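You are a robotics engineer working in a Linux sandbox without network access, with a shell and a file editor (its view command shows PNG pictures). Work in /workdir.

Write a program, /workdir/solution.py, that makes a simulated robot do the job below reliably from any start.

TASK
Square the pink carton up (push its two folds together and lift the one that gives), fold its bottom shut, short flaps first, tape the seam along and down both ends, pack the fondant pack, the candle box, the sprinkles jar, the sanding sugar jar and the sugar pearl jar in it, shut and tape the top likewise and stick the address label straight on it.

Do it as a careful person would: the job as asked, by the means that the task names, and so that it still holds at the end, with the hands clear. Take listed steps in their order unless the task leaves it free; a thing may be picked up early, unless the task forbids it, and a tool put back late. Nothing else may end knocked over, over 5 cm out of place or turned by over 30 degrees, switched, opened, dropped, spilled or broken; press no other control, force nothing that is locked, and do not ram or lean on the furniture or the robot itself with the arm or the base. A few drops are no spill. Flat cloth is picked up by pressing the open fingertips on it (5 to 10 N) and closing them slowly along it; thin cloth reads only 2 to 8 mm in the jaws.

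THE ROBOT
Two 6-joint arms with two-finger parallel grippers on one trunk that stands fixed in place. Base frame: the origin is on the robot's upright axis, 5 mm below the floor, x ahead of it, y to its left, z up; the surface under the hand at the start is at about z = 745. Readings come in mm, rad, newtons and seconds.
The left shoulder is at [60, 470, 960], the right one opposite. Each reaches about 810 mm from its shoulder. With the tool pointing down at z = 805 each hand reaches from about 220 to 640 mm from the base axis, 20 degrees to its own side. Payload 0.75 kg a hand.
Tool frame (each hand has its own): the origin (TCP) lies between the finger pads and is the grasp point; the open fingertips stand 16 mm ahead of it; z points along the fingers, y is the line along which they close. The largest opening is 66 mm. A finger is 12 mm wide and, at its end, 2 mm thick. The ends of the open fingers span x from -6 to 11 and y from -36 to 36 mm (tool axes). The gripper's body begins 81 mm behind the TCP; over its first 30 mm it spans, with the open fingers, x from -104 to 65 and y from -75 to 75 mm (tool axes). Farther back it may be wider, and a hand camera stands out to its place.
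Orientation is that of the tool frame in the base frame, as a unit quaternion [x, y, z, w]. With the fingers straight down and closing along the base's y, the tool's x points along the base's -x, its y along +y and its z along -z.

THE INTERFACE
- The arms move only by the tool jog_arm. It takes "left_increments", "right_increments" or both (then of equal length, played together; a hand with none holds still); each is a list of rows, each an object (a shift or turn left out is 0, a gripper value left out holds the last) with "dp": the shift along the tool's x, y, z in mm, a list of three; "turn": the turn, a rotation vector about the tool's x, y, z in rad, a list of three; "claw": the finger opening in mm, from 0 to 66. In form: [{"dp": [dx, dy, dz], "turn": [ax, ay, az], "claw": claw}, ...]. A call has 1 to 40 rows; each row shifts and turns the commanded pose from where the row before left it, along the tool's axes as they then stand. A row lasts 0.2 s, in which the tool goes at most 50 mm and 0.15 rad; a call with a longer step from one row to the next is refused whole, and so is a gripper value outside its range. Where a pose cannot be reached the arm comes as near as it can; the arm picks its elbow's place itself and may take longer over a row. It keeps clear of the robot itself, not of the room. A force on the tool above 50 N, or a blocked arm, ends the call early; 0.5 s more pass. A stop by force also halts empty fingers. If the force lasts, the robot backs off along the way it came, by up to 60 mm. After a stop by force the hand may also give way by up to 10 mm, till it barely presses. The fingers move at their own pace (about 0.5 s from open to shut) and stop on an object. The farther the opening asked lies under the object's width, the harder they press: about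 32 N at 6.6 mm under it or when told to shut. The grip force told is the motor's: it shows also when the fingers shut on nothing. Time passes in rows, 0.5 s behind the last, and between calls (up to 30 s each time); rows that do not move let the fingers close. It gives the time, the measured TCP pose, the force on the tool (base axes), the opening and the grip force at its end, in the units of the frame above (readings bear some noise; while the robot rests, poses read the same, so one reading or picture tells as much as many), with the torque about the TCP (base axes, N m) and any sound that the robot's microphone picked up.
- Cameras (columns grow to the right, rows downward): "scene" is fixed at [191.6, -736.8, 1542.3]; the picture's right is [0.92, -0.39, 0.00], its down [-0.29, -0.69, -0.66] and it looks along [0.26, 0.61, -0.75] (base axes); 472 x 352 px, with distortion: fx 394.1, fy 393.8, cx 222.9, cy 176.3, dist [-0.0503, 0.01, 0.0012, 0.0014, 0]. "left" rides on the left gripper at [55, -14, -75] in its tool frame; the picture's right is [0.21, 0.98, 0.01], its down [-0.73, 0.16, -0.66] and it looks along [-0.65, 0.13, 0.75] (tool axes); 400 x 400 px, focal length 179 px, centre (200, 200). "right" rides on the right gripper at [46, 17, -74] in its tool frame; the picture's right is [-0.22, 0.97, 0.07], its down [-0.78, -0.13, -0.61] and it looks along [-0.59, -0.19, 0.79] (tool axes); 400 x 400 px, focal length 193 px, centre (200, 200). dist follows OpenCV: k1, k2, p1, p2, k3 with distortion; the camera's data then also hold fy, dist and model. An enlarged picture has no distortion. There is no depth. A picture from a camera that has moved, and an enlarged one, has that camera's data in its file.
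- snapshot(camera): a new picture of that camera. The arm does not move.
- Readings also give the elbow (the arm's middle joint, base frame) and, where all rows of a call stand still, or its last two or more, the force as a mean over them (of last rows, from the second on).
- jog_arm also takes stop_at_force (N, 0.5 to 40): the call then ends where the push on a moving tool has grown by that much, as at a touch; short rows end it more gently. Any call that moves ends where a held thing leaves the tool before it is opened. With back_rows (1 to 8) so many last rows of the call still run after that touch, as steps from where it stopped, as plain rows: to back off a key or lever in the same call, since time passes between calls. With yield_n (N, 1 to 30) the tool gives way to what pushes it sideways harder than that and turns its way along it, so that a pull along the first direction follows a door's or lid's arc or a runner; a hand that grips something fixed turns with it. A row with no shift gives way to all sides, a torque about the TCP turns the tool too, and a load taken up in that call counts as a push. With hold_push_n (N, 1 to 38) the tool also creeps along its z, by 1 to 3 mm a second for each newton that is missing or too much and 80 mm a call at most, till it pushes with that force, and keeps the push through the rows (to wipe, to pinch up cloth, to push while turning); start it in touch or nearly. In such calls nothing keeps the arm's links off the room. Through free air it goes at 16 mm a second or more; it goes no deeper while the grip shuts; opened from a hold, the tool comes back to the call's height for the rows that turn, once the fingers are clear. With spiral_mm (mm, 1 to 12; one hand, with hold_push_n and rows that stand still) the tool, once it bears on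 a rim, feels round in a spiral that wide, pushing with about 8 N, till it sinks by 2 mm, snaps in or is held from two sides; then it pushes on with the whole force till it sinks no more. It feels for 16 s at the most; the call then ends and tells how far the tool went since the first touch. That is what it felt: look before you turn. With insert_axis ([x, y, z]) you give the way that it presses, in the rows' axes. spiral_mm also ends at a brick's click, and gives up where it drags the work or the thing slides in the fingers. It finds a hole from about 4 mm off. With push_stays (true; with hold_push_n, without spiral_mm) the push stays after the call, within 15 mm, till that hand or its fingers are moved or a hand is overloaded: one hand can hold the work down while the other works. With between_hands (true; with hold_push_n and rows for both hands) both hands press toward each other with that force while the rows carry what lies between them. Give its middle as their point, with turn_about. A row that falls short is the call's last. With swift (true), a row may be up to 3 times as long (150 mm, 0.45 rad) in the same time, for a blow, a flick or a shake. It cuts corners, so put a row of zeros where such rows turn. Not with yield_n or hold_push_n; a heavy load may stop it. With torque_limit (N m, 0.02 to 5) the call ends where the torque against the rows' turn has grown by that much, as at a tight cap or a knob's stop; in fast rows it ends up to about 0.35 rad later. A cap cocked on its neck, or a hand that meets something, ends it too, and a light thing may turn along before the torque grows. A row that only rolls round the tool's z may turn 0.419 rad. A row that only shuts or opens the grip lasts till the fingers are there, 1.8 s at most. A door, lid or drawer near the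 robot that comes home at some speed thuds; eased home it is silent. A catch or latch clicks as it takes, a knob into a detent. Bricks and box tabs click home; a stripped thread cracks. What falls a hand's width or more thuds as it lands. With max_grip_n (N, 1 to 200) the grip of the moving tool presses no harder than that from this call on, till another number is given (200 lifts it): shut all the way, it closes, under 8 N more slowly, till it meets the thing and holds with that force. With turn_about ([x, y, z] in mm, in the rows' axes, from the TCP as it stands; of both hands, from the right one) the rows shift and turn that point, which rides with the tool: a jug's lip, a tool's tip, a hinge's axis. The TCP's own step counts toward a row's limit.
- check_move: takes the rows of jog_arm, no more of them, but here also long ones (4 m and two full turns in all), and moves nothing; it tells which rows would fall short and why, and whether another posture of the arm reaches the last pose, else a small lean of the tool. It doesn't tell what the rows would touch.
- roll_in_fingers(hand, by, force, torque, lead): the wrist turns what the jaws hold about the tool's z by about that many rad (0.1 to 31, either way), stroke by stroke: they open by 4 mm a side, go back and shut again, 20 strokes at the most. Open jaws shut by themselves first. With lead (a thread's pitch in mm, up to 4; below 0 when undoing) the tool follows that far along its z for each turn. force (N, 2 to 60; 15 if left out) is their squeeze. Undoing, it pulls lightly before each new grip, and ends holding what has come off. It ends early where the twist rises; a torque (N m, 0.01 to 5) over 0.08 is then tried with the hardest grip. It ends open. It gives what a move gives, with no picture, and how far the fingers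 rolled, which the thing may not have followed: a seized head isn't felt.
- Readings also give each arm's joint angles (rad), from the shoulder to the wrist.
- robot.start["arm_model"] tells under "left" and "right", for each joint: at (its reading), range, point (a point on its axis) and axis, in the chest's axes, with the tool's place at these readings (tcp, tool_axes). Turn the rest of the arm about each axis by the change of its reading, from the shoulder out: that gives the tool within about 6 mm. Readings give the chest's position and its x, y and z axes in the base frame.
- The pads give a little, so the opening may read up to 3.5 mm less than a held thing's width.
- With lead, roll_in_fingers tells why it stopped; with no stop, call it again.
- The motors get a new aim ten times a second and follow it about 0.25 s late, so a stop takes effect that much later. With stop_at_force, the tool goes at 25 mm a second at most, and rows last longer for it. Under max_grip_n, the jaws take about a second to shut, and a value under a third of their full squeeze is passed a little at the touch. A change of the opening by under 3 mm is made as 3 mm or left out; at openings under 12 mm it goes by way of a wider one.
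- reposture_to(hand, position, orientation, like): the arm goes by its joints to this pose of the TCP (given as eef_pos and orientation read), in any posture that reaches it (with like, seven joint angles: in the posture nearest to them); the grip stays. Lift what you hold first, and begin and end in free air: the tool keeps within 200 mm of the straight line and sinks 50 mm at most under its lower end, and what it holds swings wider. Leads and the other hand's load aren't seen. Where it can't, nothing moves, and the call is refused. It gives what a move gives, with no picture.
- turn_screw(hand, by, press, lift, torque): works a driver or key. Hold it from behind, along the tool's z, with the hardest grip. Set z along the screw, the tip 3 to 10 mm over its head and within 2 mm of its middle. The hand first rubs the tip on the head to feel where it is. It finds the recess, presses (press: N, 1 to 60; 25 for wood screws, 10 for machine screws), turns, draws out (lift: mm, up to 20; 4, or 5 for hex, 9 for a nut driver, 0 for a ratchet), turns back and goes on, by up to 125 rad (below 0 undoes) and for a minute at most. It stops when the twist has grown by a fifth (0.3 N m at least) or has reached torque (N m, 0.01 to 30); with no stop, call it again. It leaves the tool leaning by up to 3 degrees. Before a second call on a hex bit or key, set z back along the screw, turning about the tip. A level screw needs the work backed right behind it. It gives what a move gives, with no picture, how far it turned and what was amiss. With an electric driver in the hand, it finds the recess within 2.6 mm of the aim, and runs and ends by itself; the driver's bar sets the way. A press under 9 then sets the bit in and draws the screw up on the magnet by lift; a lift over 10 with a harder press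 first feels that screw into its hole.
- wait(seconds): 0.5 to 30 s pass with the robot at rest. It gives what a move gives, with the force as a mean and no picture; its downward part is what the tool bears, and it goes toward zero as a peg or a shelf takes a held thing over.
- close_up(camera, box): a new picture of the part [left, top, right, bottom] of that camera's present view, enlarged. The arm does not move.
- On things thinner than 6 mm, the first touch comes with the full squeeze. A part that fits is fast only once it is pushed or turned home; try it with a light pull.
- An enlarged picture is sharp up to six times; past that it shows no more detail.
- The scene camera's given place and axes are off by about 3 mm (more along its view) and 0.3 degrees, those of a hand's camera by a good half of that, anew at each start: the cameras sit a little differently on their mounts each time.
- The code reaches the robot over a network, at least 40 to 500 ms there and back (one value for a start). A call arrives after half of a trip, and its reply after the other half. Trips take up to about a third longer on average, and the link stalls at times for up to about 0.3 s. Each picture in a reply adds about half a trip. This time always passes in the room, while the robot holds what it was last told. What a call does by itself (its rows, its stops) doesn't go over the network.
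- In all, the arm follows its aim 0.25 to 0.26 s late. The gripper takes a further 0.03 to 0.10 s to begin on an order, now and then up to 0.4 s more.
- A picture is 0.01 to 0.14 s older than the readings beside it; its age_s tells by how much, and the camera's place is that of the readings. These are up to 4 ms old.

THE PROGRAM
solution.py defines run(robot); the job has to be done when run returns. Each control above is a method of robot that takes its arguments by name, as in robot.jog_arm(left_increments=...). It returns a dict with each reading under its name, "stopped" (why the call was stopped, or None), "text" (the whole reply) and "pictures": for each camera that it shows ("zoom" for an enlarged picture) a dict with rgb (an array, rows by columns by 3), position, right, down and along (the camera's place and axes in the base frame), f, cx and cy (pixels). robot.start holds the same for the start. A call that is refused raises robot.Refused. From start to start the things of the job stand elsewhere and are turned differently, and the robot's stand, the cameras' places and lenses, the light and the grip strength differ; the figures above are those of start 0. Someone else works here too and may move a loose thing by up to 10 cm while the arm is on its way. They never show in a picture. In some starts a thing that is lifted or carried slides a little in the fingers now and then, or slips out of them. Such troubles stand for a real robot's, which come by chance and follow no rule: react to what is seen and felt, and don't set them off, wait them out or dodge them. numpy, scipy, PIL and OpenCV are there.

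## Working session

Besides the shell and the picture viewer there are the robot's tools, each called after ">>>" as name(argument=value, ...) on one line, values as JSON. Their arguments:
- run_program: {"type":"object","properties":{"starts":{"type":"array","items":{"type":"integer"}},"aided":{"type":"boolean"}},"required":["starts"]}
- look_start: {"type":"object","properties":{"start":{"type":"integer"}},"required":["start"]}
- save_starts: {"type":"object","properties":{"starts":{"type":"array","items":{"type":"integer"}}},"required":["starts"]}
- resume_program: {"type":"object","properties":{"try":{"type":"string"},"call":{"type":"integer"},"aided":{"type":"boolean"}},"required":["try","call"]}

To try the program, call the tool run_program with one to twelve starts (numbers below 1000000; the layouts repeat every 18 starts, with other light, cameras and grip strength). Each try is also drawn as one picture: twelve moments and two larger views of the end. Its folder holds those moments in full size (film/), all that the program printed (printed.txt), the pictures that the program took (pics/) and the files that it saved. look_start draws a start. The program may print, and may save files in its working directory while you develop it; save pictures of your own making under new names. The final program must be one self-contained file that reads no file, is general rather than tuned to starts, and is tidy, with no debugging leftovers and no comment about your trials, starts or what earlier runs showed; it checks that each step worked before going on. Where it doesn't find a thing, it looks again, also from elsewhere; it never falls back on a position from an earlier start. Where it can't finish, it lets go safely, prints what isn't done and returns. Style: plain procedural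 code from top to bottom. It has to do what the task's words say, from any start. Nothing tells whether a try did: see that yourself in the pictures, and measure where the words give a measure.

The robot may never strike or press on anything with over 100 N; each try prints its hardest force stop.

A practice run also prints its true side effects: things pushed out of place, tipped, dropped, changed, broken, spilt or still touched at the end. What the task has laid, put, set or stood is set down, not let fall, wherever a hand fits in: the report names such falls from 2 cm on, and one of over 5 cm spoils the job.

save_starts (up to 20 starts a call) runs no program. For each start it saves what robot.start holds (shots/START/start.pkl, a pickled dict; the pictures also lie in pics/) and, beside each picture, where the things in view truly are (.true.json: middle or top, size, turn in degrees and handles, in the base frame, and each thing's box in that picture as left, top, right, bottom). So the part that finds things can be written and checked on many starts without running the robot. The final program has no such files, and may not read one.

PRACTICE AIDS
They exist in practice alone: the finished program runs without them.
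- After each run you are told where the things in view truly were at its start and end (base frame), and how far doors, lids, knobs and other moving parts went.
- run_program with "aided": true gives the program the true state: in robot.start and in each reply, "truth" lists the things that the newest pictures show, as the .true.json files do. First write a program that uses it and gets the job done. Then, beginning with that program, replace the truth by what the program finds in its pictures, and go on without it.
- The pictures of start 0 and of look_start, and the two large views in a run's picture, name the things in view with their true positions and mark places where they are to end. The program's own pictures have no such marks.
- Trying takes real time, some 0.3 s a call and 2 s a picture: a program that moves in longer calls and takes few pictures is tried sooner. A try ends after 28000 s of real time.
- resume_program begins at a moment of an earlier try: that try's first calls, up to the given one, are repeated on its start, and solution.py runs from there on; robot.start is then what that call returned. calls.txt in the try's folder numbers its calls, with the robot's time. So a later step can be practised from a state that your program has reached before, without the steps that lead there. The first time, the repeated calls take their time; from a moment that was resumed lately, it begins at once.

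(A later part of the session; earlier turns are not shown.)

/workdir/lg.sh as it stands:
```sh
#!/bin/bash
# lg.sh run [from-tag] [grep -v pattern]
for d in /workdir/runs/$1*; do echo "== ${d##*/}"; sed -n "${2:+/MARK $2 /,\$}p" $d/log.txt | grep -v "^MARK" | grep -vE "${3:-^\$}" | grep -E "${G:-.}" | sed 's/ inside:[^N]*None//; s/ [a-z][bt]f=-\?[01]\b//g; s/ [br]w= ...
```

```bash
cd /workdir && ls && wc -l src/*.py solution.py && tail -5 solution.py && cat tmp/whole.py
```

```text
__pycache__
all.sh
dry.py
dryall.sh
ed.py
lg.sh
lgs.sh
mk.sh
mont.py
pics
pp.py
rec.py
runs
shots
show.sh
solution.py
src
start0
tmp
tools.py
tp.sh
vt.py
   365 src/base.py
   198 src/base_old.py
    92 src/carton.py
   150 src/dev.py
    19 src/dev0.py
   233 src/flaps.py
    24 src/flip.py
   191 src/goods.py
    58 src/label.py
   176 src/open.py
    61 src/room.py
   156 src/see.py
    92 src/survey.py
   181 src/tape.py
   154 src/things.py
  1959 solution.py
  4109 total
def run(robot):
    import traceback
    try: _run(robot)
    except Exception as e:
        log('EXC',repr(e)[:300],[(f.name,f.lineno) for f in traceback.extract_tb(e.__traceback__)][1:],traceback.extract_tb(e.__traceback__)[1].line[:80])
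def shut_and_tape(k):
    shut_end()
def taping(k):
    box=carton_box(); bring_gun(box); roll_tape(box); stand_back(['left']); return_gun(); stand_back(['right']); peek(S['work']+S['height']*UP,200); mark(k+'taped')
def s_survey(): survey(); gauge(); stand_back()
def s_open():
    if not square_up(): raise Failed('not square')
STEPS=[('survey',s_survey),('square',open_carton),('stood',stand_on_end),('set',set_carton),('bshut',lambda:shut_and_tape('b')),('btape',lambda:taping('b')),
 ('flip',turn_over),('set2',set_carton),('splay',open_top),('pack',pack),('erect',erect),('tshut',lambda:shut_and_tape('t')),('ttape',lambda:taping('t')),('label',stick_label)]
def steps(first=None,last=None):
    N=[s[0] for s in STEPS]
    for k,f in STEPS[N.index(first) if first else 0:N.index(last)+1 if last else None]: S['step']=k; f(); mark(k)
def tried(first=None,last=None):
    import traceback
    try: steps(first,last); log('END ok')
    except Exception as e:
        log('END',S['step'],repr(e)[:200],[(f.name,f.lineno) for f in traceback.extract_tb(e.__traceback__)][2:7]); peek(S['work']+60*UP,330)
```

```bash
cd /workdir && grep -n -A4 "def _run" solution.py && cat src/goods.py && cat src/things.py
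```

```text
(no output)
```

>>> run_program(starts=[2,7,9,12,13,14,15,16], aided=true)

```text
start 2: the program ran to its end; ended at 181 s after 107 calls; force stops 1, the hardest at 50 N; side effects: the hand isn't clear of order carton; picture: runs/127_start2/film.png
truly, at the start (base frame, mm): pink carton middle [354.0, -135.0, 741.0], turned -96.0 degrees; fondant pack middle [385.0, 251.0, 756.0], turned -107.0 degrees; pink carton inside top [309.0, -130.0, 818.0], turned -96.0 degrees; candle box middle [335.0, 92.0, 752.0], turned -175.0 degrees; sprinkles jar middle [454.0, 344.0, 773.0], turned 17.0 degrees; sanding sugar jar middle [473.0, 228.0, 773.0], turned 97.0 degrees; sugar pearl jar middle [448.0, 120.0, 773.0], turned -7.0 degrees; address label middle [573.0, 160.0, 815.0], turned -107.0 degrees; pink carton left wall middle [357.0, -100.0, 748.0], turned to 2.0 degrees (shut 90.0, open 0.0); pink carton left bottom flap middle [272.0, -91.0, 748.0], turned to 0.0 degrees (shut 90.0, open 0.0); label feeder middle [598.0, 152.0, 777.0], turned -107.0 degrees; pink carton left top flap middle [442.0, -108.0, 748.0], turned to 0.0 degrees (shut 90.0, open 0.0); pink carton front bottom flap middle [265.0, -126.0, 741.0], turned to 0.0 degrees (shut 90.0, open 0.0); pink carton front top flap middle [442.0, -143.0, 741.0], turned to 0.0 degrees (shut 90.0, open 0.0); pink carton back wall middle [339.0, -284.0, 751.0], turned to 178.0 degrees (shut 90.0, open 0.0); pink carton back bottom flap middle [250.0, -275.0, 751.0], turned to 0.0 degrees (shut 90.0, open 0.0)
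truly, at the end (base frame, mm): pink carton middle [368.0, -114.0, 741.0], turned -91.0 degrees; fondant pack middle [385.0, 251.0, 756.0], turned -107.0 degrees; pink carton inside top [323.0, -113.0, 818.0], turned -91.0 degrees; candle box middle [323.0, 343.0, 752.0], turned 121.0 degrees; sprinkles jar middle [454.0, 344.0, 773.0], turned 17.0 degrees; sanding sugar jar middle [473.0, 228.0, 773.0], turned 97.0 degrees; sugar pearl jar middle [296.0, 241.0, 773.0], turned -7.0 degrees; address label middle [573.0, 160.0, 815.0], turned -107.0 degrees; pink carton back wall middle [366.0, -264.0, 751.0], turned to 178.0 degrees (shut 90.0, open 0.0); pink carton back bottom flap middle [277.0, -262.0, 751.0], turned to -0.0 degrees (shut 90.0, open 0.0); pink carton back top flap middle [455.0, -265.0, 750.0], turned to 0.3 degrees (shut 90.0, open 0.0); pink carton front bottom flap middle [279.0, -113.0, 741.0], turned to 0.0 degrees (shut 90.0, open 0.0); pink carton left wall middle [368.0, -79.0, 748.0], turned to 2.0 degrees (shut 90.0, open 0.0); pink carton front top flap middle [457.0, -115.0, 742.0], turned to 0.7 degrees (shut 90.0, open 0.0); pink carton left bottom flap middle [283.0, -77.0, 748.0], turned to -0.0 degrees (shut 90.0, open 0.0); pink carton left top flap middle [453.0, -80.0, 748.0], turned to -0.3 degrees (shut 90.0, open 0.0)
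truly, parts that move: pink carton left wall turns from 90 (shut) to 0 (open) degrees: 2 at the start, 2 to 2 on the way, 2 at the end; pink carton left bottom flap turns from 90 (shut) to 0 (open) degrees: 0 at the start, 0 to 0 on the way, -0 at the end; pink carton left top flap turns from 90 (shut) to 0 (open) degrees: 0 at the start, -0.3 to 0 on the way, -0.3 at the end; pink carton front bottom flap turns from 90 (shut) to 0 (open) degrees: 0 at the start, 0 to 0 on the way, 0 at the end; pink carton front top flap turns from 90 (shut) to 0 (open) degrees: 0 at the start, 0 to 0.7 on the way, 0.7 at the end; pink carton back wall turns from 90 (shut) to 0 (open) degrees: 178 at the start, 178 to 178 on the way, 178 at the end; pink carton back bottom flap turns from 90 (shut) to 0 (open) degrees: 0 at the start, 0 to 0 on the way, -0 at the end; pink carton back top flap turns from 90 (shut) to 0 (open) degrees: 0 at the start, 0 to 0.5 on the way, 0.3 at the end

start 7: the program ran to its end; ended at 1175 s after 723 calls; force stops 0; side effects: none; picture: runs/127_start7/film.png
truly, at the start (base frame, mm): pink carton middle [411.0, -173.0, 744.0], turned -92.0 degrees; fondant pack middle [413.0, 122.0, 758.0], turned -153.0 degrees; pink carton inside top [367.0, -172.0, 820.0], turned -92.0 degrees; candle box middle [309.0, 223.0, 754.0], turned 11.0 degrees; sprinkles jar middle [503.0, 12.0, 779.0], turned -62.0 degrees; sanding sugar jar middle [394.0, 273.0, 779.0], turned 174.0 degrees; sugar pearl jar middle [382.0, 28.0, 779.0], turned -52.0 degrees; address label middle [533.0, 121.0, 817.0], turned -92.0 degrees; pink carton left wall middle [412.0, -138.0, 750.0], turned to 2.0 degrees (shut 90.0, open 0.0); pink carton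 left bottom flap middle [327.0, -135.0, 750.0], turned to 0.0 degrees (shut 90.0, open 0.0); pink carton front bottom flap middle [322.0, -170.0, 744.0], turned to 0.0 degrees (shut 90.0, open 0.0); pink carton left top flap middle [497.0, -141.0, 750.0], turned to 0.0 degrees (shut 90.0, open 0.0); pink carton front top flap middle [500.0, -176.0, 744.0], turned to 0.0 degrees (shut 90.0, open 0.0); pink carton back wall middle [406.0, -323.0, 753.0], turned to 178.0 degrees (shut 90.0, open 0.0); pink carton back bottom flap middle [317.0, -320.0, 753.0], turned to 0.0 degrees (shut 90.0, open 0.0); pink carton back top flap middle [495.0, -326.0, 753.0], turned to 0.0 degrees (shut 90.0, open 0.0)
truly, at the end (base frame, mm): pink carton middle [400.0, -245.0, 794.0], turned 164.0 degrees; address label middle [430.0, -152.0, 847.0], turned -106.0 degrees; pink carton front top flap middle [410.0, -209.0, 845.0], turned to 90.2 degrees (shut 90.0, open 0.0); pink carton right top flap middle [349.0, -150.0, 841.0], turned to 90.0 degrees (shut 90.0, open 0.0); pink carton back top flap middle [429.0, -134.0, 845.0], turned to 90.3 degrees (shut 90.0, open 0.0); label feeder middle [559.0, 120.0, 779.0], turned -92.0 degrees; pink carton back wall middle [440.0, -97.0, 794.0], turned to 91.1 degrees (shut 90.0, open 0.0); pink carton right wall middle [312.0, -140.0, 794.0], turned to 88.9 degrees (shut 90.0, open 0.0); pink carton left top flap middle [490.0, -192.0, 841.0], turned to 90.0 degrees (shut 90.0, open 0.0); blue tape gun middle [453.0, -562.0, 771.0], turned -10.0 degrees; pink carton left wall middle [527.0, -202.0, 794.0], turned to 88.9 degrees (shut 90.0, open 0.0)
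truly, parts that move: pink carton left wall turns from 90 (shut) to 0 (open) degrees: 2 at the start, 2 to 135 on the way, 88.9 at the end; pink carton left bottom flap turns from 90 (shut) to 0 (open) degrees: 0 at the start, -0.3 to 103.7 on the way, 89.7 at the end; pink carton front bottom flap turns from 90 (shut) to 0 (open) degrees: 0 at the start, -1.4 to 90.3 on the way, 90 at the end; pink carton left top flap turns from 90 (shut) to 0 (open) degrees: 0 at the start, -94.3 to 102.6 on the way, 90 at the end; pink carton front top flap turns from 90 (shut) to 0 (open) degrees: 0 at the start, -99 to 90.3 on the way, 90.2 at the end; pink carton back wall turns from 90 (shut) to 0 (open) degrees: 178 at the start, 45 to 178 on the way, 91.1 at the end; pink carton back bottom flap turns from 90 (shut) to 0 (open) degrees: 0 at the start, 0 to 90.3 on the way, 90 at the end; pink carton back top flap turns from 90 (shut) to 0 (open) degrees: 0 at the start, -114.5 to 90.3 on the way, 90.3 at the end

start 9: the program ran to its end; ended at 1036 s after 627 calls; force stops 0; side effects: none; picture: runs/127_start9/film.png
truly, at the start (base frame, mm): pink carton middle [425.0, -63.0, 740.0], turned -88.0 degrees; fondant pack middle [375.0, 172.0, 755.0], turned -84.0 degrees; pink carton inside top [380.0, -64.0, 817.0], turned -88.0 degrees; candle box middle [498.0, 151.0, 751.0], turned 51.0 degrees; sprinkles jar middle [570.0, 39.0, 773.0], turned 97.0 degrees; sanding sugar jar middle [391.0, 341.0, 773.0], turned 51.0 degrees; sugar pearl jar middle [522.0, 279.0, 773.0], turned 36.0 degrees; address label middle [623.0, 199.0, 814.0], turned -99.0 degrees; pink carton left bottom flap middle [339.0, -31.0, 747.0], turned to 0.0 degrees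 (shut 90.0, open 0.0); pink carton front bottom flap middle [336.0, -66.0, 740.0], turned to 0.0 degrees (shut 90.0, open 0.0); pink carton back bottom flap middle [341.0, -216.0, 750.0], turned to 0.0 degrees (shut 90.0, open 0.0); pink carton left wall middle [423.0, -28.0, 747.0], turned to 2.0 degrees (shut 90.0, open 0.0); pink carton back wall middle [430.0, -213.0, 750.0], turned to 178.0 degrees (shut 90.0, open 0.0); pink carton left top flap middle [508.0, -25.0, 747.0], turned to 0.0 degrees (shut 90.0, open 0.0); pink carton front top flap middle [513.0, -60.0, 740.0], turned to 0.0 degrees (shut 90.0, open 0.0); pink carton back top flap middle [519.0, -209.0, 750.0], turned to 0.0 degrees (shut 90.0, open 0.0)
truly, at the end (base frame, mm): pink carton middle [415.0, -245.0, 791.0], turned 169.0 degrees; address label middle [446.0, -137.0, 844.0], turned -100.0 degrees; pink carton front top flap middle [423.0, -208.0, 842.0], turned to 90.2 degrees (shut 90.0, open 0.0); pink carton right top flap middle [358.0, -156.0, 838.0], turned to 90.0 degrees (shut 90.0, open 0.0); pink carton back top flap middle [438.0, -132.0, 842.0], turned to 90.3 degrees (shut 90.0, open 0.0); pink carton right wall middle [321.0, -148.0, 791.0], turned to 90.0 degrees (shut 90.0, open 0.0); pink carton back wall middle [446.0, -95.0, 791.0], turned to 90.0 degrees (shut 90.0, open 0.0); pink carton left top flap middle [503.0, -184.0, 838.0], turned to 90.0 degrees (shut 90.0, open 0.0); pink carton right bottom flap middle [358.0, -156.0, 744.0], turned to 89.7 degrees (shut 90.0, open 0.0); label feeder middle [648.0, 195.0, 776.0], turned -99.0 degrees; pink carton left wall middle [540.0, -192.0, 791.0], turned to 90.0 degrees (shut 90.0, open 0.0); blue tape gun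 middle [551.0, -457.0, 768.0], turned -35.0 degrees
truly, parts that move: pink carton left bottom flap turns from 90 (shut) to 0 (open) degrees: 0 at the start, -0.7 to 104.4 on the way, 89.7 at the end; pink carton front bottom flap turns from 90 (shut) to 0 (open) degrees: 0 at the start, -1.5 to 90.4 on the way, 90 at the end; pink carton back bottom flap turns from 90 (shut) to 0 (open) degrees: 0 at the start, -2.2 to 90.3 on the way, 90 at the end; pink carton left wall turns from 90 (shut) to 0 (open) degrees: 2 at the start, 2 to 135 on the way, 90 at the end; pink carton back wall turns from 90 (shut) to 0 (open) degrees: 178 at the start, 45 to 178 on the way, 90 at the end; pink carton left top flap turns from 90 (shut) to 0 (open) degrees: 0 at the start, -93 to 106.9 on the way, 90 at the end; pink carton front top flap turns from 90 (shut) to 0 (open) degrees: 0 at the start, -101.2 to 90.3 on the way, 90.2 at the end; pink carton back top flap turns from 90 (shut) to 0 (open) degrees: 0 at the start, -112.7 to 90.3 on the way, 90.3 at the end

start 12: the program ran to its end; ended at 982 s after 603 calls; force stops 0; side effects: none; picture: runs/127_start12/film.png
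truly, at the start (base frame, mm): fondant pack middle [287.0, 55.0, 759.0], turned -98.0 degrees; pink carton inside top [417.0, -257.0, 821.0], turned 12.0 degrees; candle box middle [417.0, 138.0, 754.0], turned 78.0 degrees; sprinkles jar middle [345.0, 232.0, 776.0], turned -41.0 degrees; sanding sugar jar middle [465.0, 9.0, 776.0], turned -91.0 degrees; sugar pearl jar middle [488.0, 251.0, 776.0], turned 85.0 degrees; address label middle [573.0, 36.0, 817.0], turned -93.0 degrees; pink carton left wall middle [373.0, -221.0, 750.0], turned to 2.0 degrees (shut 90.0, open 0.0); pink carton left top flap middle [356.0, -138.0, 750.0], turned to 0.0 degrees (shut 90.0, open 0.0); pink carton left bottom flap middle [391.0, -304.0, 750.0], turned to 0.0 degrees (shut 90.0, open 0.0); pink carton front top flap middle [389.0, -127.0, 744.0], turned to 0.0 degrees (shut 90.0, open 0.0); pink carton front bottom flap middle [426.0, -301.0, 744.0], turned to 0.0 degrees (shut 90.0, open 0.0); label feeder middle [599.0, 35.0, 780.0], turned -93.0 degrees; pink carton back top flap middle [536.0, -96.0, 753.0], turned to 0.0 degrees (shut 90.0, open 0.0); pink carton back wall middle [554.0, -183.0, 753.0], turned to 178.0 degrees (shut 90.0, open 0.0); pink carton back bottom flap middle [572.0, -270.0, 753.0], turned to 0.0 degrees (shut 90.0, open 0.0)
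truly, at the end (base frame, mm): pink carton middle [390.0, -242.0, 794.0], turned 168.0 degrees; address label middle [415.0, -164.0, 847.0], turned -103.0 degrees; pink carton front top flap middle [398.0, -204.0, 845.0], turned to 90.3 degrees (shut 90.0, open 0.0); pink carton right top flap middle [334.0, -152.0, 841.0], turned to 90.0 degrees (shut 90.0, open 0.0); pink carton back top flap middle [415.0, -129.0, 845.0], turned to 90.3 degrees (shut 90.0, open 0.0); pink carton back wall middle [422.0, -92.0, 794.0], turned to 89.7 degrees (shut 90.0, open 0.0); pink carton right wall middle [297.0, -144.0, 794.0], turned to 90.3 degrees (shut 90.0, open 0.0); pink carton left top flap middle [478.0, -181.0, 841.0], turned to 90.0 degrees (shut 90.0, open 0.0); label feeder middle [599.0, 35.0, 780.0], turned -93.0 degrees; pink carton left wall middle [516.0, -189.0, 794.0], turned to 90.3 degrees (shut 90.0, open 0.0)
truly, parts that move: pink carton left wall turns from 90 (shut) to 0 (open) degrees: 2 at the start, 2 to 135 on the way, 90.3 at the end; pink carton left top flap turns from 90 (shut) to 0 (open) degrees: 0 at the start, -94 to 108 on the way, 90 at the end; pink carton left bottom flap turns from 90 (shut) to 0 (open) degrees: 0 at the start, -0.4 to 104.4 on the way, 89.7 at the end; pink carton front top flap turns from 90 (shut) to 0 (open) degrees: 0 at the start, -101 to 90.3 on the way, 90.3 at the end; pink carton front bottom flap turns from 90 (shut) to 0 (open) degrees: 0 at the start, -1.5 to 90.3 on the way, 90 at the end; pink carton back top flap turns from 90 (shut) to 0 (open) degrees: 0 at the start, -105.5 to 90.3 on the way, 90.3 at the end; pink carton back wall turns from 90 (shut) to 0 (open) degrees: 178 at the start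, 45 to 178 on the way, 89.7 at the end; pink carton back bottom flap turns from 90 (shut) to 0 (open) degrees: 0 at the start, -4 to 90.4 on the way, 90 at the end

start 13: the program ran to its end; ended at 1142 s after 647 calls; force stops 0; side effects: none; picture: runs/127_start13/film.png
truly, at the start (base frame, mm): fondant pack middle [323.0, 158.0, 751.0], turned 14.0 degrees; pink carton inside top [478.0, -229.0, 813.0], turned -85.0 degrees; candle box middle [331.0, -73.0, 748.0], turned 103.0 degrees; sprinkles jar middle [430.0, -16.0, 772.0], turned -144.0 degrees; sanding sugar jar middle [472.0, 183.0, 772.0], turned 99.0 degrees; sugar pearl jar middle [385.0, 69.0, 772.0], turned -135.0 degrees; address label middle [540.0, 48.0, 810.0], turned -82.0 degrees; pink carton left bottom flap middle [435.0, -197.0, 743.0], turned to 0.0 degrees (shut 90.0, open 0.0); pink carton front bottom flap middle [434.0, -233.0, 737.0], turned to 0.0 degrees (shut 90.0, open 0.0); pink carton back bottom flap middle [446.0, -382.0, 746.0], turned to 0.0 degrees (shut 90.0, open 0.0); pink carton left wall middle [520.0, -190.0, 743.0], turned to 2.0 degrees (shut 90.0, open 0.0); label feeder middle [566.0, 52.0, 772.0], turned -82.0 degrees; pink carton right bottom flap middle [453.0, -417.0, 739.0], turned to -0.0 degrees (shut 90.0, open 0.0); pink carton back wall middle [535.0, -375.0, 746.0], turned to 178.0 degrees (shut 90.0, open 0.0); pink carton right wall middle [538.0, -410.0, 739.0], turned to 2.0 degrees (shut 90.0, open 0.0); pink carton left top flap middle [604.0, -183.0, 743.0], turned to 0.0 degrees (shut 90.0, open 0.0)
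truly, at the end (base frame, mm): pink carton middle [416.0, -244.0, 787.0], turned 168.0 degrees; address label middle [437.0, -166.0, 840.0], turned -103.0 degrees; pink carton front top flap middle [424.0, -206.0, 838.0], turned to 90.2 degrees (shut 90.0, open 0.0); pink carton right top flap middle [359.0, -151.0, 834.0], turned to 90.0 degrees (shut 90.0, open 0.0); pink carton back top flap middle [437.0, -130.0, 838.0], turned to 90.3 degrees (shut 90.0, open 0.0); pink carton right wall middle [321.0, -144.0, 787.0], turned to 88.3 degrees (shut 90.0, open 0.0); pink carton back wall middle [445.0, -92.0, 787.0], turned to 91.7 degrees (shut 90.0, open 0.0); label feeder middle [566.0, 52.0, 772.0], turned -82.0 degrees; pink carton left top flap middle [502.0, -185.0, 834.0], turned to 90.0 degrees (shut 90.0, open 0.0); pink carton left wall middle [540.0, -192.0, 787.0], turned to 88.3 degrees (shut 90.0, open 0.0)
truly, parts that move: pink carton left bottom flap turns from 90 (shut) to 0 (open) degrees: 0 at the start, -0.3 to 105.2 on the way, 89.7 at the end; pink carton front bottom flap turns from 90 (shut) to 0 (open) degrees: 0 at the start, -1.2 to 90.3 on the way, 90 at the end; pink carton back bottom flap turns from 90 (shut) to 0 (open) degrees: 0 at the start, -4 to 90.3 on the way, 90 at the end; pink carton left wall turns from 90 (shut) to 0 (open) degrees: 2 at the start, 2 to 135 on the way, 88.3 at the end; pink carton right bottom flap turns from 90 (shut) to 0 (open) degrees: -0 at the start, -0 to 154.5 on the way, 89.7 at the end; pink carton back wall turns from 90 (shut) to 0 (open) degrees: 178 at the start, 45 to 178 on the way, 91.7 at the end; pink carton right wall turns from 90 (shut) to 0 (open) degrees: 2 at the start, 2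 to 135 on the way, 88.3 at the end; pink carton left top flap turns from 90 (shut) to 0 (open) degrees: 0 at the start, -91.1 to 103.2 on the way, 90 at the end

start 14: the program ran to its end; ended at 973 s after 627 calls; force stops 0; side effects: none; picture: runs/127_start14/film.png
truly, at the start (base frame, mm): fondant pack middle [280.0, 221.0, 746.0], turned -92.0 degrees; pink carton inside top [429.0, -98.0, 809.0], turned -79.0 degrees; candle box middle [330.0, 49.0, 742.0], turned -164.0 degrees; sprinkles jar middle [558.0, 77.0, 764.0], turned 86.0 degrees; sanding sugar jar middle [363.0, 173.0, 764.0], turned -157.0 degrees; sugar pearl jar middle [389.0, 277.0, 764.0], turned -97.0 degrees; address label middle [533.0, 176.0, 806.0], turned -84.0 degrees; pink carton left bottom flap middle [383.0, -71.0, 739.0], turned to 0.0 degrees (shut 90.0, open 0.0); pink carton front bottom flap middle [385.0, -106.0, 732.0], turned to 0.0 degrees (shut 90.0, open 0.0); pink carton left wall middle [466.0, -56.0, 739.0], turned to 2.0 degrees (shut 90.0, open 0.0); pink carton back bottom flap middle [413.0, -254.0, 742.0], turned to 0.0 degrees (shut 90.0, open 0.0); pink carton back wall middle [500.0, -237.0, 742.0], turned to 178.0 degrees (shut 90.0, open 0.0); pink carton right bottom flap middle [423.0, -288.0, 735.0], turned to -0.0 degrees (shut 90.0, open 0.0); pink carton left top flap middle [550.0, -40.0, 739.0], turned to 0.0 degrees (shut 90.0, open 0.0); pink carton front top flap middle [560.0, -74.0, 732.0], turned to 0.0 degrees (shut 90.0, open 0.0); pink carton right wall middle [507.0, -272.0, 735.0], turned to 2.0 degrees (shut 90.0, open 0.0)
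truly, at the end (base frame, mm): pink carton middle [407.0, -249.0, 783.0], turned 165.0 degrees; address label middle [440.0, -142.0, 836.0], turned -104.0 degrees; pink carton front top flap middle [417.0, -212.0, 834.0], turned to 90.2 degrees (shut 90.0, open 0.0); pink carton right top flap middle [355.0, -154.0, 830.0], turned to 90.0 degrees (shut 90.0, open 0.0); pink carton back top flap middle [434.0, -136.0, 834.0], turned to 90.3 degrees (shut 90.0, open 0.0); label feeder middle [558.0, 179.0, 768.0], turned -84.0 degrees; pink carton right wall middle [318.0, -145.0, 783.0], turned to 88.8 degrees (shut 90.0, open 0.0); pink carton back wall middle [444.0, -100.0, 783.0], turned to 91.2 degrees (shut 90.0, open 0.0); pink carton left top flap middle [497.0, -194.0, 830.0], turned to 90.0 degrees (shut 90.0, open 0.0); pink carton left wall middle [534.0, -203.0, 783.0], turned to 88.8 degrees (shut 90.0, open 0.0); blue tape gun middle [549.0, -507.0, 760.0], turned 9.0 degrees
truly, parts that move: pink carton left bottom flap turns from 90 (shut) to 0 (open) degrees: 0 at the start, 0 to 104.9 on the way, 89.7 at the end; pink carton front bottom flap turns from 90 (shut) to 0 (open) degrees: 0 at the start, -1.4 to 90.3 on the way, 90 at the end; pink carton left wall turns from 90 (shut) to 0 (open) degrees: 2 at the start, 2 to 135 on the way, 88.8 at the end; pink carton back bottom flap turns from 90 (shut) to 0 (open) degrees: 0 at the start, -4.6 to 90.3 on the way, 90 at the end; pink carton back wall turns from 90 (shut) to 0 (open) degrees: 178 at the start, 45 to 178 on the way, 91.2 at the end; pink carton right bottom flap turns from 90 (shut) to 0 (open) degrees: -0 at the start, -0 to 157.6 on the way, 89.7 at the end; pink carton left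 top flap turns from 90 (shut) to 0 (open) degrees: 0 at the start, -92.3 to 109 on the way, 90 at the end; pink carton front top flap turns from 90 (shut) to 0 (open) degrees: 0 at the start, -100 to 90.3 on the way, 90.2 at the end

start 15: the program ran to its end; ended at 82 s after 49 calls; force stops 0; side effects: order pearls is still touched; picture: runs/127_start15/film.png
truly, at the start (base frame, mm): fondant pack middle [389.0, 227.0, 749.0], turned 123.0 degrees; pink carton inside top [442.0, -212.0, 811.0], turned -107.0 degrees; candle box middle [366.0, 110.0, 744.0], turned 145.0 degrees; sprinkles jar middle [599.0, 181.0, 768.0], turned -33.0 degrees; sanding sugar jar middle [572.0, -87.0, 768.0], turned 169.0 degrees; sugar pearl jar middle [514.0, -95.0, 768.0], turned -19.0 degrees; address label middle [595.0, 52.0, 807.0], turned -94.0 degrees; label feeder middle [621.0, 50.0, 770.0], turned -94.0 degrees; pink carton left bottom flap middle [413.0, -166.0, 741.0], turned to 0.0 degrees (shut 90.0, open 0.0); pink carton front bottom flap middle [400.0, -199.0, 734.0], turned to 0.0 degrees (shut 90.0, open 0.0); pink carton back bottom flap middle [356.0, -342.0, 743.0], turned to 0.0 degrees (shut 90.0, open 0.0); pink carton left wall middle [495.0, -191.0, 741.0], turned to 2.0 degrees (shut 90.0, open 0.0); pink carton back wall middle [441.0, -368.0, 743.0], turned to 178.0 degrees (shut 90.0, open 0.0); pink carton left top flap middle [576.0, -216.0, 741.0], turned to 0.0 degrees (shut 90.0, open 0.0); pink carton front top flap middle [570.0, -250.0, 734.0], turned to 0.0 degrees (shut 90.0, open 0.0); pink carton back top flap middle [526.0, -394.0, 743.0], turned to 0.0 degrees (shut 90.0, open 0.0)
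truly, at the end (base frame, mm): pink carton middle [485.0, -225.0, 734.0], turned -107.0 degrees; fondant pack middle [389.0, 227.0, 749.0], turned 123.0 degrees; pink carton inside top [442.0, -212.0, 811.0], turned -107.0 degrees; candle box middle [366.0, 110.0, 744.0], turned 145.0 degrees; sprinkles jar middle [599.0, 181.0, 768.0], turned -33.0 degrees; sanding sugar jar middle [572.0, -87.0, 768.0], turned 169.0 degrees; sugar pearl jar middle [375.0, 102.0, 791.0], turned 27.0 degrees; address label middle [595.0, 52.0, 807.0], turned -94.0 degrees; label feeder middle [621.0, 50.0, 770.0], turned -94.0 degrees; pink carton left bottom flap middle [413.0, -166.0, 741.0], turned to 0.0 degrees (shut 90.0, open 0.0); pink carton front bottom flap middle [400.0, -199.0, 734.0], turned to 0.0 degrees (shut 90.0, open 0.0); pink carton left wall middle [495.0, -191.0, 741.0], turned to 2.0 degrees (shut 90.0, open 0.0); pink carton left top flap middle [576.0, -216.0, 741.0], turned to 0.0 degrees (shut 90.0, open 0.0); pink carton front top flap middle [570.0, -250.0, 734.0], turned to 0.0 degrees (shut 90.0, open 0.0)
truly, parts that move: pink carton left bottom flap turns from 90 (shut) to 0 (open) degrees: 0 at the start, 0 to 0 on the way, 0 at the end; pink carton front bottom flap turns from 90 (shut) to 0 (open) degrees: 0 at the start, 0 to 0 on the way, 0 at the end; pink carton back bottom flap turns from 90 (shut) to 0 (open) degrees: 0 at the start, 0 to 0 on the way, 0 at the end; pink carton left wall turns from 90 (shut) to 0 (open) degrees: 2 at the start, 2 to 2 on the way, 2 at the end; pink carton back wall turns from 90 (shut) to 0 (open) degrees: 178 at the start, 178 to 178 on the way, 178 at the end; pink carton left top flap turns from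 90 (shut) to 0 (open) degrees: 0 at the start, 0 to 0 on the way, 0 at the end; pink carton front top flap turns from 90 (shut) to 0 (open) degrees: 0 at the start, 0 to 0 on the way, 0 at the end; pink carton back top flap turns from 90 (shut) to 0 (open) degrees: 0 at the start, 0 to 0 on the way, 0 at the end

start 16: the program ran to its end; ended at 295 s after 159 calls; force stops 0; side effects: order carton right is still touched; order carton left bottom is still touched; order carton right bottom is still touched; picture: runs/127_start16/film.png
truly, at the start (base frame, mm): pink carton middle [411.0, -195.0, 749.0], turned -95.0 degrees; fondant pack middle [431.0, 40.0, 764.0], turned -167.0 degrees; pink carton inside top [367.0, -191.0, 826.0], turned -95.0 degrees; candle box middle [553.0, 25.0, 759.0], turned 20.0 degrees; sprinkles jar middle [324.0, 0.0, 781.0], turned 46.0 degrees; sanding sugar jar middle [340.0, 153.0, 781.0], turned -125.0 degrees; sugar pearl jar middle [424.0, 273.0, 781.0], turned -120.0 degrees; address label middle [548.0, 162.0, 822.0], turned -95.0 degrees; pink carton left bottom flap middle [330.0, -152.0, 755.0], turned to 0.0 degrees (shut 90.0, open 0.0); pink carton left wall middle [414.0, -160.0, 755.0], turned to 2.0 degrees (shut 90.0, open 0.0); pink carton front bottom flap middle [323.0, -187.0, 749.0], turned to 0.0 degrees (shut 90.0, open 0.0); pink carton left top flap middle [499.0, -167.0, 755.0], turned to 0.0 degrees (shut 90.0, open 0.0); pink carton front top flap middle [500.0, -203.0, 749.0], turned to 0.0 degrees (shut 90.0, open 0.0); pink carton back bottom flap middle [309.0, -336.0, 758.0], turned to 0.0 degrees (shut 90.0, open 0.0); pink carton back wall middle [398.0, -344.0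, 758.0], turned to 178.0 degrees (shut 90.0, open 0.0); label feeder middle [574.0, 160.0, 785.0], turned -95.0 degrees
truly, at the end (base frame, mm): pink carton middle [399.0, -248.0, 874.0], turned -13.0 degrees; fondant pack middle [426.0, 173.0, 764.0], turned 180.0 degrees; candle box middle [553.0, 25.0, 759.0], turned 20.0 degrees; sprinkles jar middle [302.0, 220.0, 781.0], turned 47.0 degrees; sanding sugar jar middle [340.0, 153.0, 781.0], turned -125.0 degrees; sugar pearl jar middle [424.0, 273.0, 781.0], turned -120.0 degrees; address label middle [548.0, 162.0, 822.0], turned -95.0 degrees; pink carton right bottom flap middle [507.0, -193.0, 889.0], turned to 145.2 degrees (shut 90.0, open 0.0); pink carton right wall middle [528.0, -199.0, 874.0], turned to 87.3 degrees (shut 90.0, open 0.0); pink carton left bottom flap middle [346.0, -159.0, 911.0], turned to 103.5 degrees (shut 90.0, open 0.0); pink carton back bottom flap middle [439.0, -101.0, 962.0], turned to 1.2 degrees (shut 90.0, open 0.0); pink carton left wall middle [310.0, -150.0, 874.0], turned to 87.3 degrees (shut 90.0, open 0.0); pink carton back wall middle [439.0, -100.0, 874.0], turned to 92.7 degrees (shut 90.0, open 0.0); pink carton right top flap middle [528.0, -199.0, 789.0], turned to 0.0 degrees (shut 90.0, open 0.0); pink carton front bottom flap middle [399.0, -249.0, 962.0], turned to -1.4 degrees (shut 90.0, open 0.0); pink carton left top flap middle [310.0, -150.0, 789.0], turned to -0.0 degrees (shut 90.0, open 0.0)
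truly, parts that move: pink carton left bottom flap turns from 90 (shut) to 0 (open) degrees: 0 at the start, -0.7 to 103.5 on the way, 103.5 at the end; pink carton left wall turns from 90 (shut) to 0 (open) degrees: 2 at the start, 2 to 135 on the way, 87.3 at the end; pink carton front bottom flap turns from 90 (shut) to 0 (open) degrees: 0 at the start, -1.4 to 0.9 on the way, -1.4 at the end; pink carton left top flap turns from 90 (shut) to 0 (open) degrees: 0 at the start, 0 to 0 on the way, -0 at the end; pink carton front top flap turns from 90 (shut) to 0 (open) degrees: 0 at the start, 0 to 1.4 on the way, 0.4 at the end; pink carton back bottom flap turns from 90 (shut) to 0 (open) degrees: 0 at the start, -3.3 to 2 on the way, 1.2 at the end; pink carton back wall turns from 90 (shut) to 0 (open) degrees: 178 at the start, 45 to 178 on the way, 92.7 at the end; pink carton right bottom flap turns from 90 (shut) to 0 (open) degrees: -0 at the start, -0 to 157.8 on the way, 145.2 at the end
```

```bash
cd /workdir && G="END|EXC|stopped|thud|snap" W=260 ./lg.sh 127; cat src/goods.py
```

```text
== 127_start12
 [216] heard: snap
 [365] stopped in row 3 (left hand): the held thing left the tool; the commanded pose is now the measured one
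 [572] heard: snap
END ok
survey=37 square=90 stood=96 set=107 far=120 fork=124 right=128 out=130 bshut=156 pre=177 anchor=202 cut=218 btaped=223 btape=223 flip=236 set2=247 splay=295 fondant=318 candle=352 red=400 blue=432 white=464 pack=465 erect=479 far=490 fork=495 right=499 out=503 tshut=528 pre=539 anchor=558 cut=574 ttaped=580 ttape=580 label=603 
== 127_start13
 [230] heard: snap
 [617] heard: snap
END ok
survey=37 square=102 stood=108 set=127 far=140 fork=144 right=148 out=150 bshut=175 pre=187 anchor=213 cut=232 btaped=237 btape=237 flip=251 set2=262 splay=310 fondant=377 candle=411 red=443 blue=476 white=508 pack=509 erect=523 far=534 fork=539 right=543 out=547 tshut=572 pre=583 anchor=603 cut=619 ttaped=624 ttape=624 label=647 
== 127_start14
 [224] heard: snap
 [500] stopped in row 5 (left hand): the held thing left the tool; the commanded pose is now the measured one
 [596] heard: snap
END ok
survey=37 square=90 stood=96 set=115 far=128 fork=132 right=136 out=138 bshut=163 pre=174 anchor=202 cut=226 btaped=231 btape=231 flip=244 set2=248 splay=295 fondant=336 candle=370 red=402 blue=435 white=468 pack=469 erect=483 far=494 fork=499 right=504 out=508 tshut=533 pre=547 anchor=580 cut=598 ttaped=604 ttape=604 label=627 
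== 127_start15
END square Failed('the white jar does not go down into its place') [('open_carton', 1488), ('lay_out', 1422), ('clear', 1068), ('shift', 1044), ('put', 1012)]
survey=37 
== 127_start16
END bshut Failed('the right arm does not reach [509 -184 1024]') [('<lambda>', 1941), ('shut_and_tape', 1935), ('shut_end', 1324), ('fold_near_flap', 1271), ('move', 273)]
survey=37 square=117 stood=123 set=141 far=154 fork=158 
== 127_start2
 [105] stopped in row 11 (right hand): the force on the tool passed its limit at 50 N (the readings are from after the stop); the commanded pose is now the measured one
END square Stopped('a hand was stopped in row 11 (right hand): the force on the tool passed its limit at 50 N (the readings are from after the stop); the commanded pose is now the measured one') [('open_carton', 1488), ('lay_out', 1429), ('slide', 1408), ('mov
survey=38 
== 127_start7
 [256] heard: snap
 [642] heard: snap, rip
 [691] heard: snap, rip
 [693] heard: snap
END ok
survey=37 square=101 stood=107 set=126 far=139 fork=143 right=147 out=149 bshut=175 pre=186 anchor=224 cut=258 btaped=263 btape=263 flip=277 set2=288 splay=335 fondant=378 candle=452 red=484 blue=516 white=549 pack=551 erect=565 far=576 fork=581 right=585 out=589 tshut=614 pre=629 anchor=663 cut=695 ttaped=700 ttape=700 label=723 
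== 127_start9
 [225] heard: snap
 [597] heard: snap
END ok
survey=37 square=90 stood=96 set=107 far=120 fork=124 right=128 out=130 bshut=155 pre=166 anchor=205 cut=227 btaped=232 btape=232 flip=245 set2=256 splay=304 fondant=345 candle=380 red=412 blue=445 white=477 pack=478 erect=492 far=503 fork=508 right=512 out=516 tshut=542 pre=556 anchor=581 cut=599 ttaped=604 ttape=604 label=627 


# ---------------------------------------------------------------- the goods

GRIP_FORCE = {"fondant pack": 5, "candle box": 6, "red jar": 15, "blue jar": 15, "white jar": 15}
TILTS = (0, -20, 20, -35, 35, -45, 45)
PLACES = {"fondant pack": (0, -8), "candle box": (0, -8), "red jar": (64, -34), "blue jar": (64, 36), "white jar": (-64, 0)}


def carton_blocks(box, folds):
    """The carton's body and its upper flaps, which are folded in by the angles given."""
    C, a, m = box
    height = C[2] - S["table"]
    blocks = [block(C - height / 2 * UP, np.column_stack([a, m, UP]), (226, 156, height))]
    for flap, angle in folds.items():
        out, side, hinge, length = flap_hinge(box, flap)
        ray = spin(np.cross(out, UP), angle) @ UP
        blocks.append(block(hinge + 37.5 * ray, np.column_stack([side, ray, np.cross(side, ray)]), (length, 75, 12)))
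    return blocks


def grip_point(thing):
    return thing["centre"] + (thing["size"][2] / 2 - (5 if thing["round"] else 1)) * UP


def best_grip(hand, thing, others, tilts):
    """The clearest way for a hand to take a thing from above, as its merit and the tool's axes."""
    p, grips = grip_point(thing), [(-1000, None)]
    for yaw in range(0, 360, 15) if thing["round"] else (0, 22, -22, 180, 202, 158):
        for tilt in tilts:
            R = aim(-UP, x=spin(UP, yaw) @ thing["axes"][:, 0]) @ spin(vec(0, 1, 0), tilt)
            if reaches(hand, way(p - 80 * R[:, 2], R), way(p, R), way(p + 60 * UP, R)):
                room = gaps(np.vstack([hand_points(p - back * R[:, 2], R, 66) for back in (0, 30, 60)]), others).min()
                grips.append((min(room, 25) - 0.15 * abs(tilt) - 0.2 * max(stretch(hand, p, R) - 570, 0)
                              - abs(posture(hand, way(p, R))[5]) - 12 * (yaw % 15 > 0), R))
    return max(grips, key=lambda grip: grip[0])


def aloft(hand, p, R, height):
    """A way point above p, drawn in toward the shoulder as far as the arm needs."""
    p, inward = vec(p[0], p[1], max(p[2], S["table"] + height)), unit(vec(60 - p[0], 470 * SIDE[hand] - p[1], 0))
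    while stretch(hand, p, R) > 585:
        p = p + 5 * inward
    return way(p, R)


def holds(hand, thing):
    return abs(opening(hand) - thing["size"][1]) < 11


def pick(hand, name, tilts):
    """Look at a thing from close above, take it and lift it. Gives the tool's axes, or None if that did not work."""
    thing = S["things"][name]
    p, R = grip_point(thing), best_grip(hand, thing, obstacles(name), tilts)[1]
    if R is None:
        raise Failed(f"the {name} is out of reach")
    over = way(p - 80 * R[:, 2], R, 66)
    travel(**{hand: [aloft(hand, *aimed(hand), 210), onto(hand, dict(aloft(hand, over["p"], R, 210), claw=66), over), over]})
    look_for(name, hand)
    turned = 0 if thing["round"] else wrap(bearing(S["things"][name]["axes"][:, 0]) - bearing(thing["axes"][:, 0]), 180)
    thing, R = S["things"][name], spin(UP, turned) @ R
    if np.linalg.norm(grip_point(thing) - p) > 12 or abs(turned) > 10:
        return None
    p = grip_point(thing)
    travel(**{hand: way(p - 40 * R[:, 2], R)})
    move(**{hand: [way(p), way()]}, speed=90)
    move(**{hand: [way(claw=0)] + [way()] * 4}, max_grip_n=GRIP_FORCE[name])
    rep('grip ' + name, hand)
    if holds(hand, thing):
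        move(**{hand: way(p + 50 * UP)}, speed=120)
    if holds(hand, thing):
        note(name, np.r_[p[:2], bearing(R[:, 1]) + 90, S["seen"][name][3:]])
        return R
    let_go(hand, 66)
    return None


def let_go(hand, claw):
    p, R = aimed(hand)
    move(**{hand: [way(claw=claw), way(), way(p - 50 * R[:, 2]), aloft(hand, p - 50 * R[:, 2], R, 210)]}, speed=120, max_grip_n=200)


def put(hand, name, p, R, height):
    """Carry a thing to p and set it down. Tells whether it was still in the fingers there."""
    above = way(p + 50 * UP, R)
    travel(**{hand: [aloft(hand, *aimed(hand), height), onto(hand, aloft(hand, p, R, height), above), above]})
    arrived = holds(hand, S["things"][name])
    if arrived:
        move(**{hand: [way(p), way()]}, speed=60)
    rep('put', hand)
    if arrived and pose(hand)[0][2] > p[2] + 12:
        raise Failed(f"the {name} does not go down into its place")
    let_go(hand, min(S["things"][name]["size"][1] + 10, 66))
    return arrived


def ease(name):
    """How well each hand can take a thing where it stands."""
    return {hand: best_grip(hand, S["things"][name], obstacles(name), TILTS)[0] for hand in HANDS}


def shift(name, spots):
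    """Take a thing to the best of the spots: each is a place on the table, its merit and the turns allowed there."""
    grips = ease(name)
    hand, other = HANDS if grips["left"] > min(grips["right"], 0) else HANDS[::-1]
    stand_back([other])
    R = pick(hand, name, TILTS)
    if R is not None:
        thing, others, ways = S["things"][name], obstacles(name), []
        body = lattice((-0.5, 0.5, 4), (-0.5, 0.5, 3), (0, 0.5, 2)) * thing["size"] @ thing["axes"].T
        for spot, merit, yaws in sorted(spots, key=lambda spot: -spot[1]):
            if ways and merit + 24 < max(w[0] for w in ways):
                break
            centre = vec(spot[0], spot[1], thing["centre"][2])
            p = grip_point(dict(thing, centre=centre))
            for yaw in yaws:
                turned = yaw - bearing(thing["axes"][:, 0])
                Q = spin(UP, turned)
                if reaches(hand, way(p - 50 * Q @ R[:, 2], Q @ R), way(p + 50 * UP, Q @ R), way(p, Q @ R)):
                    room = gaps(np.vstack([centre + body @ Q.T] + [hand_points(p + up * UP, Q @ R, 60) for up in (0, 40)]), others).min()
                    ways.append((min(room, 25, 8 * room - 21) + merit - abs(posture(hand, way(p, Q @ R))[5]), p, turned))
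        merit, p, turned = max(ways, key=lambda w: w[0], default=(0, grip_point(thing), 0))
        log('shift', name, hand, round(merit), p)
        if put(hand, name, p + UP, spin(UP, turned) @ R, thing["size"][2] + (175 if "height" in S else 95)):
            note(name, np.r_[p[:2], S["seen"][name][2] + turned, S["seen"][name][3:]])
        else:
            look_for(name, hand)
    stand_back([hand])


def free_spots(name, zones):
    """Spots on the left of the table, the better the farther they lie from the zones."""
    half, height = S["things"][name]["size"][[0, 2]] * (0.5, 1)
    places = lattice((200, 640, 19), (0, 440, 19), (S["table"] + min(height, 60), 0, 1))
    places = places[(on_table(places) > half + 10) & (gaps(places, obstacles(name)) > half + 8)]
    merits = (0.2 * np.minimum(gaps(places, zones + [handover_zone()]), 70) - 60 * (gaps(places, zones) < half + 8)
              - 0.02 * np.linalg.norm(places[:, :2] - (330, 200), axis=1))
    return [(place, merit, range(0, 360, 30)) for place, merit in zip(places, merits)]


def clear(zones, but=None):
    """Take the goods that stand in the zones to the side."""
    for _ in range(10):
        names = [name for name in GRIP_FORCE if name in S["things"] and name != but and gaps(footprint(S["things"][name]), zones).min() < 0]
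        if not names:
            return
        name = max(names, key=lambda name: max(ease(name).values()))
        shift(name, free_spots(name, zones))
    raise Failed("no room could be made on the table")


def handover_zone():
    """Where the left hand sets the goods down for the right one."""
    return block(S["work"] + (-75, 185, 0), spin(UP, -15), (120, 100, 200))


def hand_over(name):
    """Bring a thing to where the right hand can take it from straight above."""
    thing, zones = S["things"][name], [handover_zone()]
    if max(ease(name).values()) < 3:
        zones.append(dict(thing, size=thing["size"] + (40, 110, 0)))
    clear(zones, name)
    places = zones[0]["centre"] + lattice((-40, 40, 5), (-30, 15, 4), (thing["size"][2] / 2, 0, 1)) @ zones[0]["axes"].T
    yaws = S["yaw"] + 90 + np.arange(0, 360, 30 if thing["round"] else 180)
    merits = [best_grip("right", dict(thing, centre=place, axes=spin(UP, yaws[0])), obstacles(name), (0,))[0] for place in places]
    shift(name, [(place, 2 * min(merit, 18) + 0.3 * min(inside, 90), yaws) for place, merit, inside in zip(places, merits, on_table(places))
                 if inside > 28 and stretch("right", place + thing["size"][2] / 2 * UP, aim(-UP, x=heading(0))) < 584] + free_spots(name, [thing]))


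def pack():
    floor = 8
    for name in GRIP_FORCE:
        for _ in range(8):
            box = C, a, m = set_carton(18, 60)
            S["carton blocks"] = carton_blocks(box, dict(zip(FLAPS, S["standing"][4:])))
            stand_back(["left"])
            if best_grip("right", S["things"][name], obstacles(name), (0,))[0] < 6:
                hand_over(name)
            elif pick("right", name, (0,)) is not None:
                thing = S["things"][name]
                p = C + PLACES[name][0] * a + PLACES[name][1] * m
                p[2] = grip_point(thing)[2] + (8 if thing["round"] else floor)
                if put("right", name, p, aim(-UP, x=-m), thing["size"][2] + 180):
                    break
                look_for(name, "right")
        else:
            raise Failed(f"the {name} could not be packed")
        floor += S["things"].pop(name)["size"][2]
        mark(name.split()[0])
    S["carton blocks"] = []
    stand_back()
```

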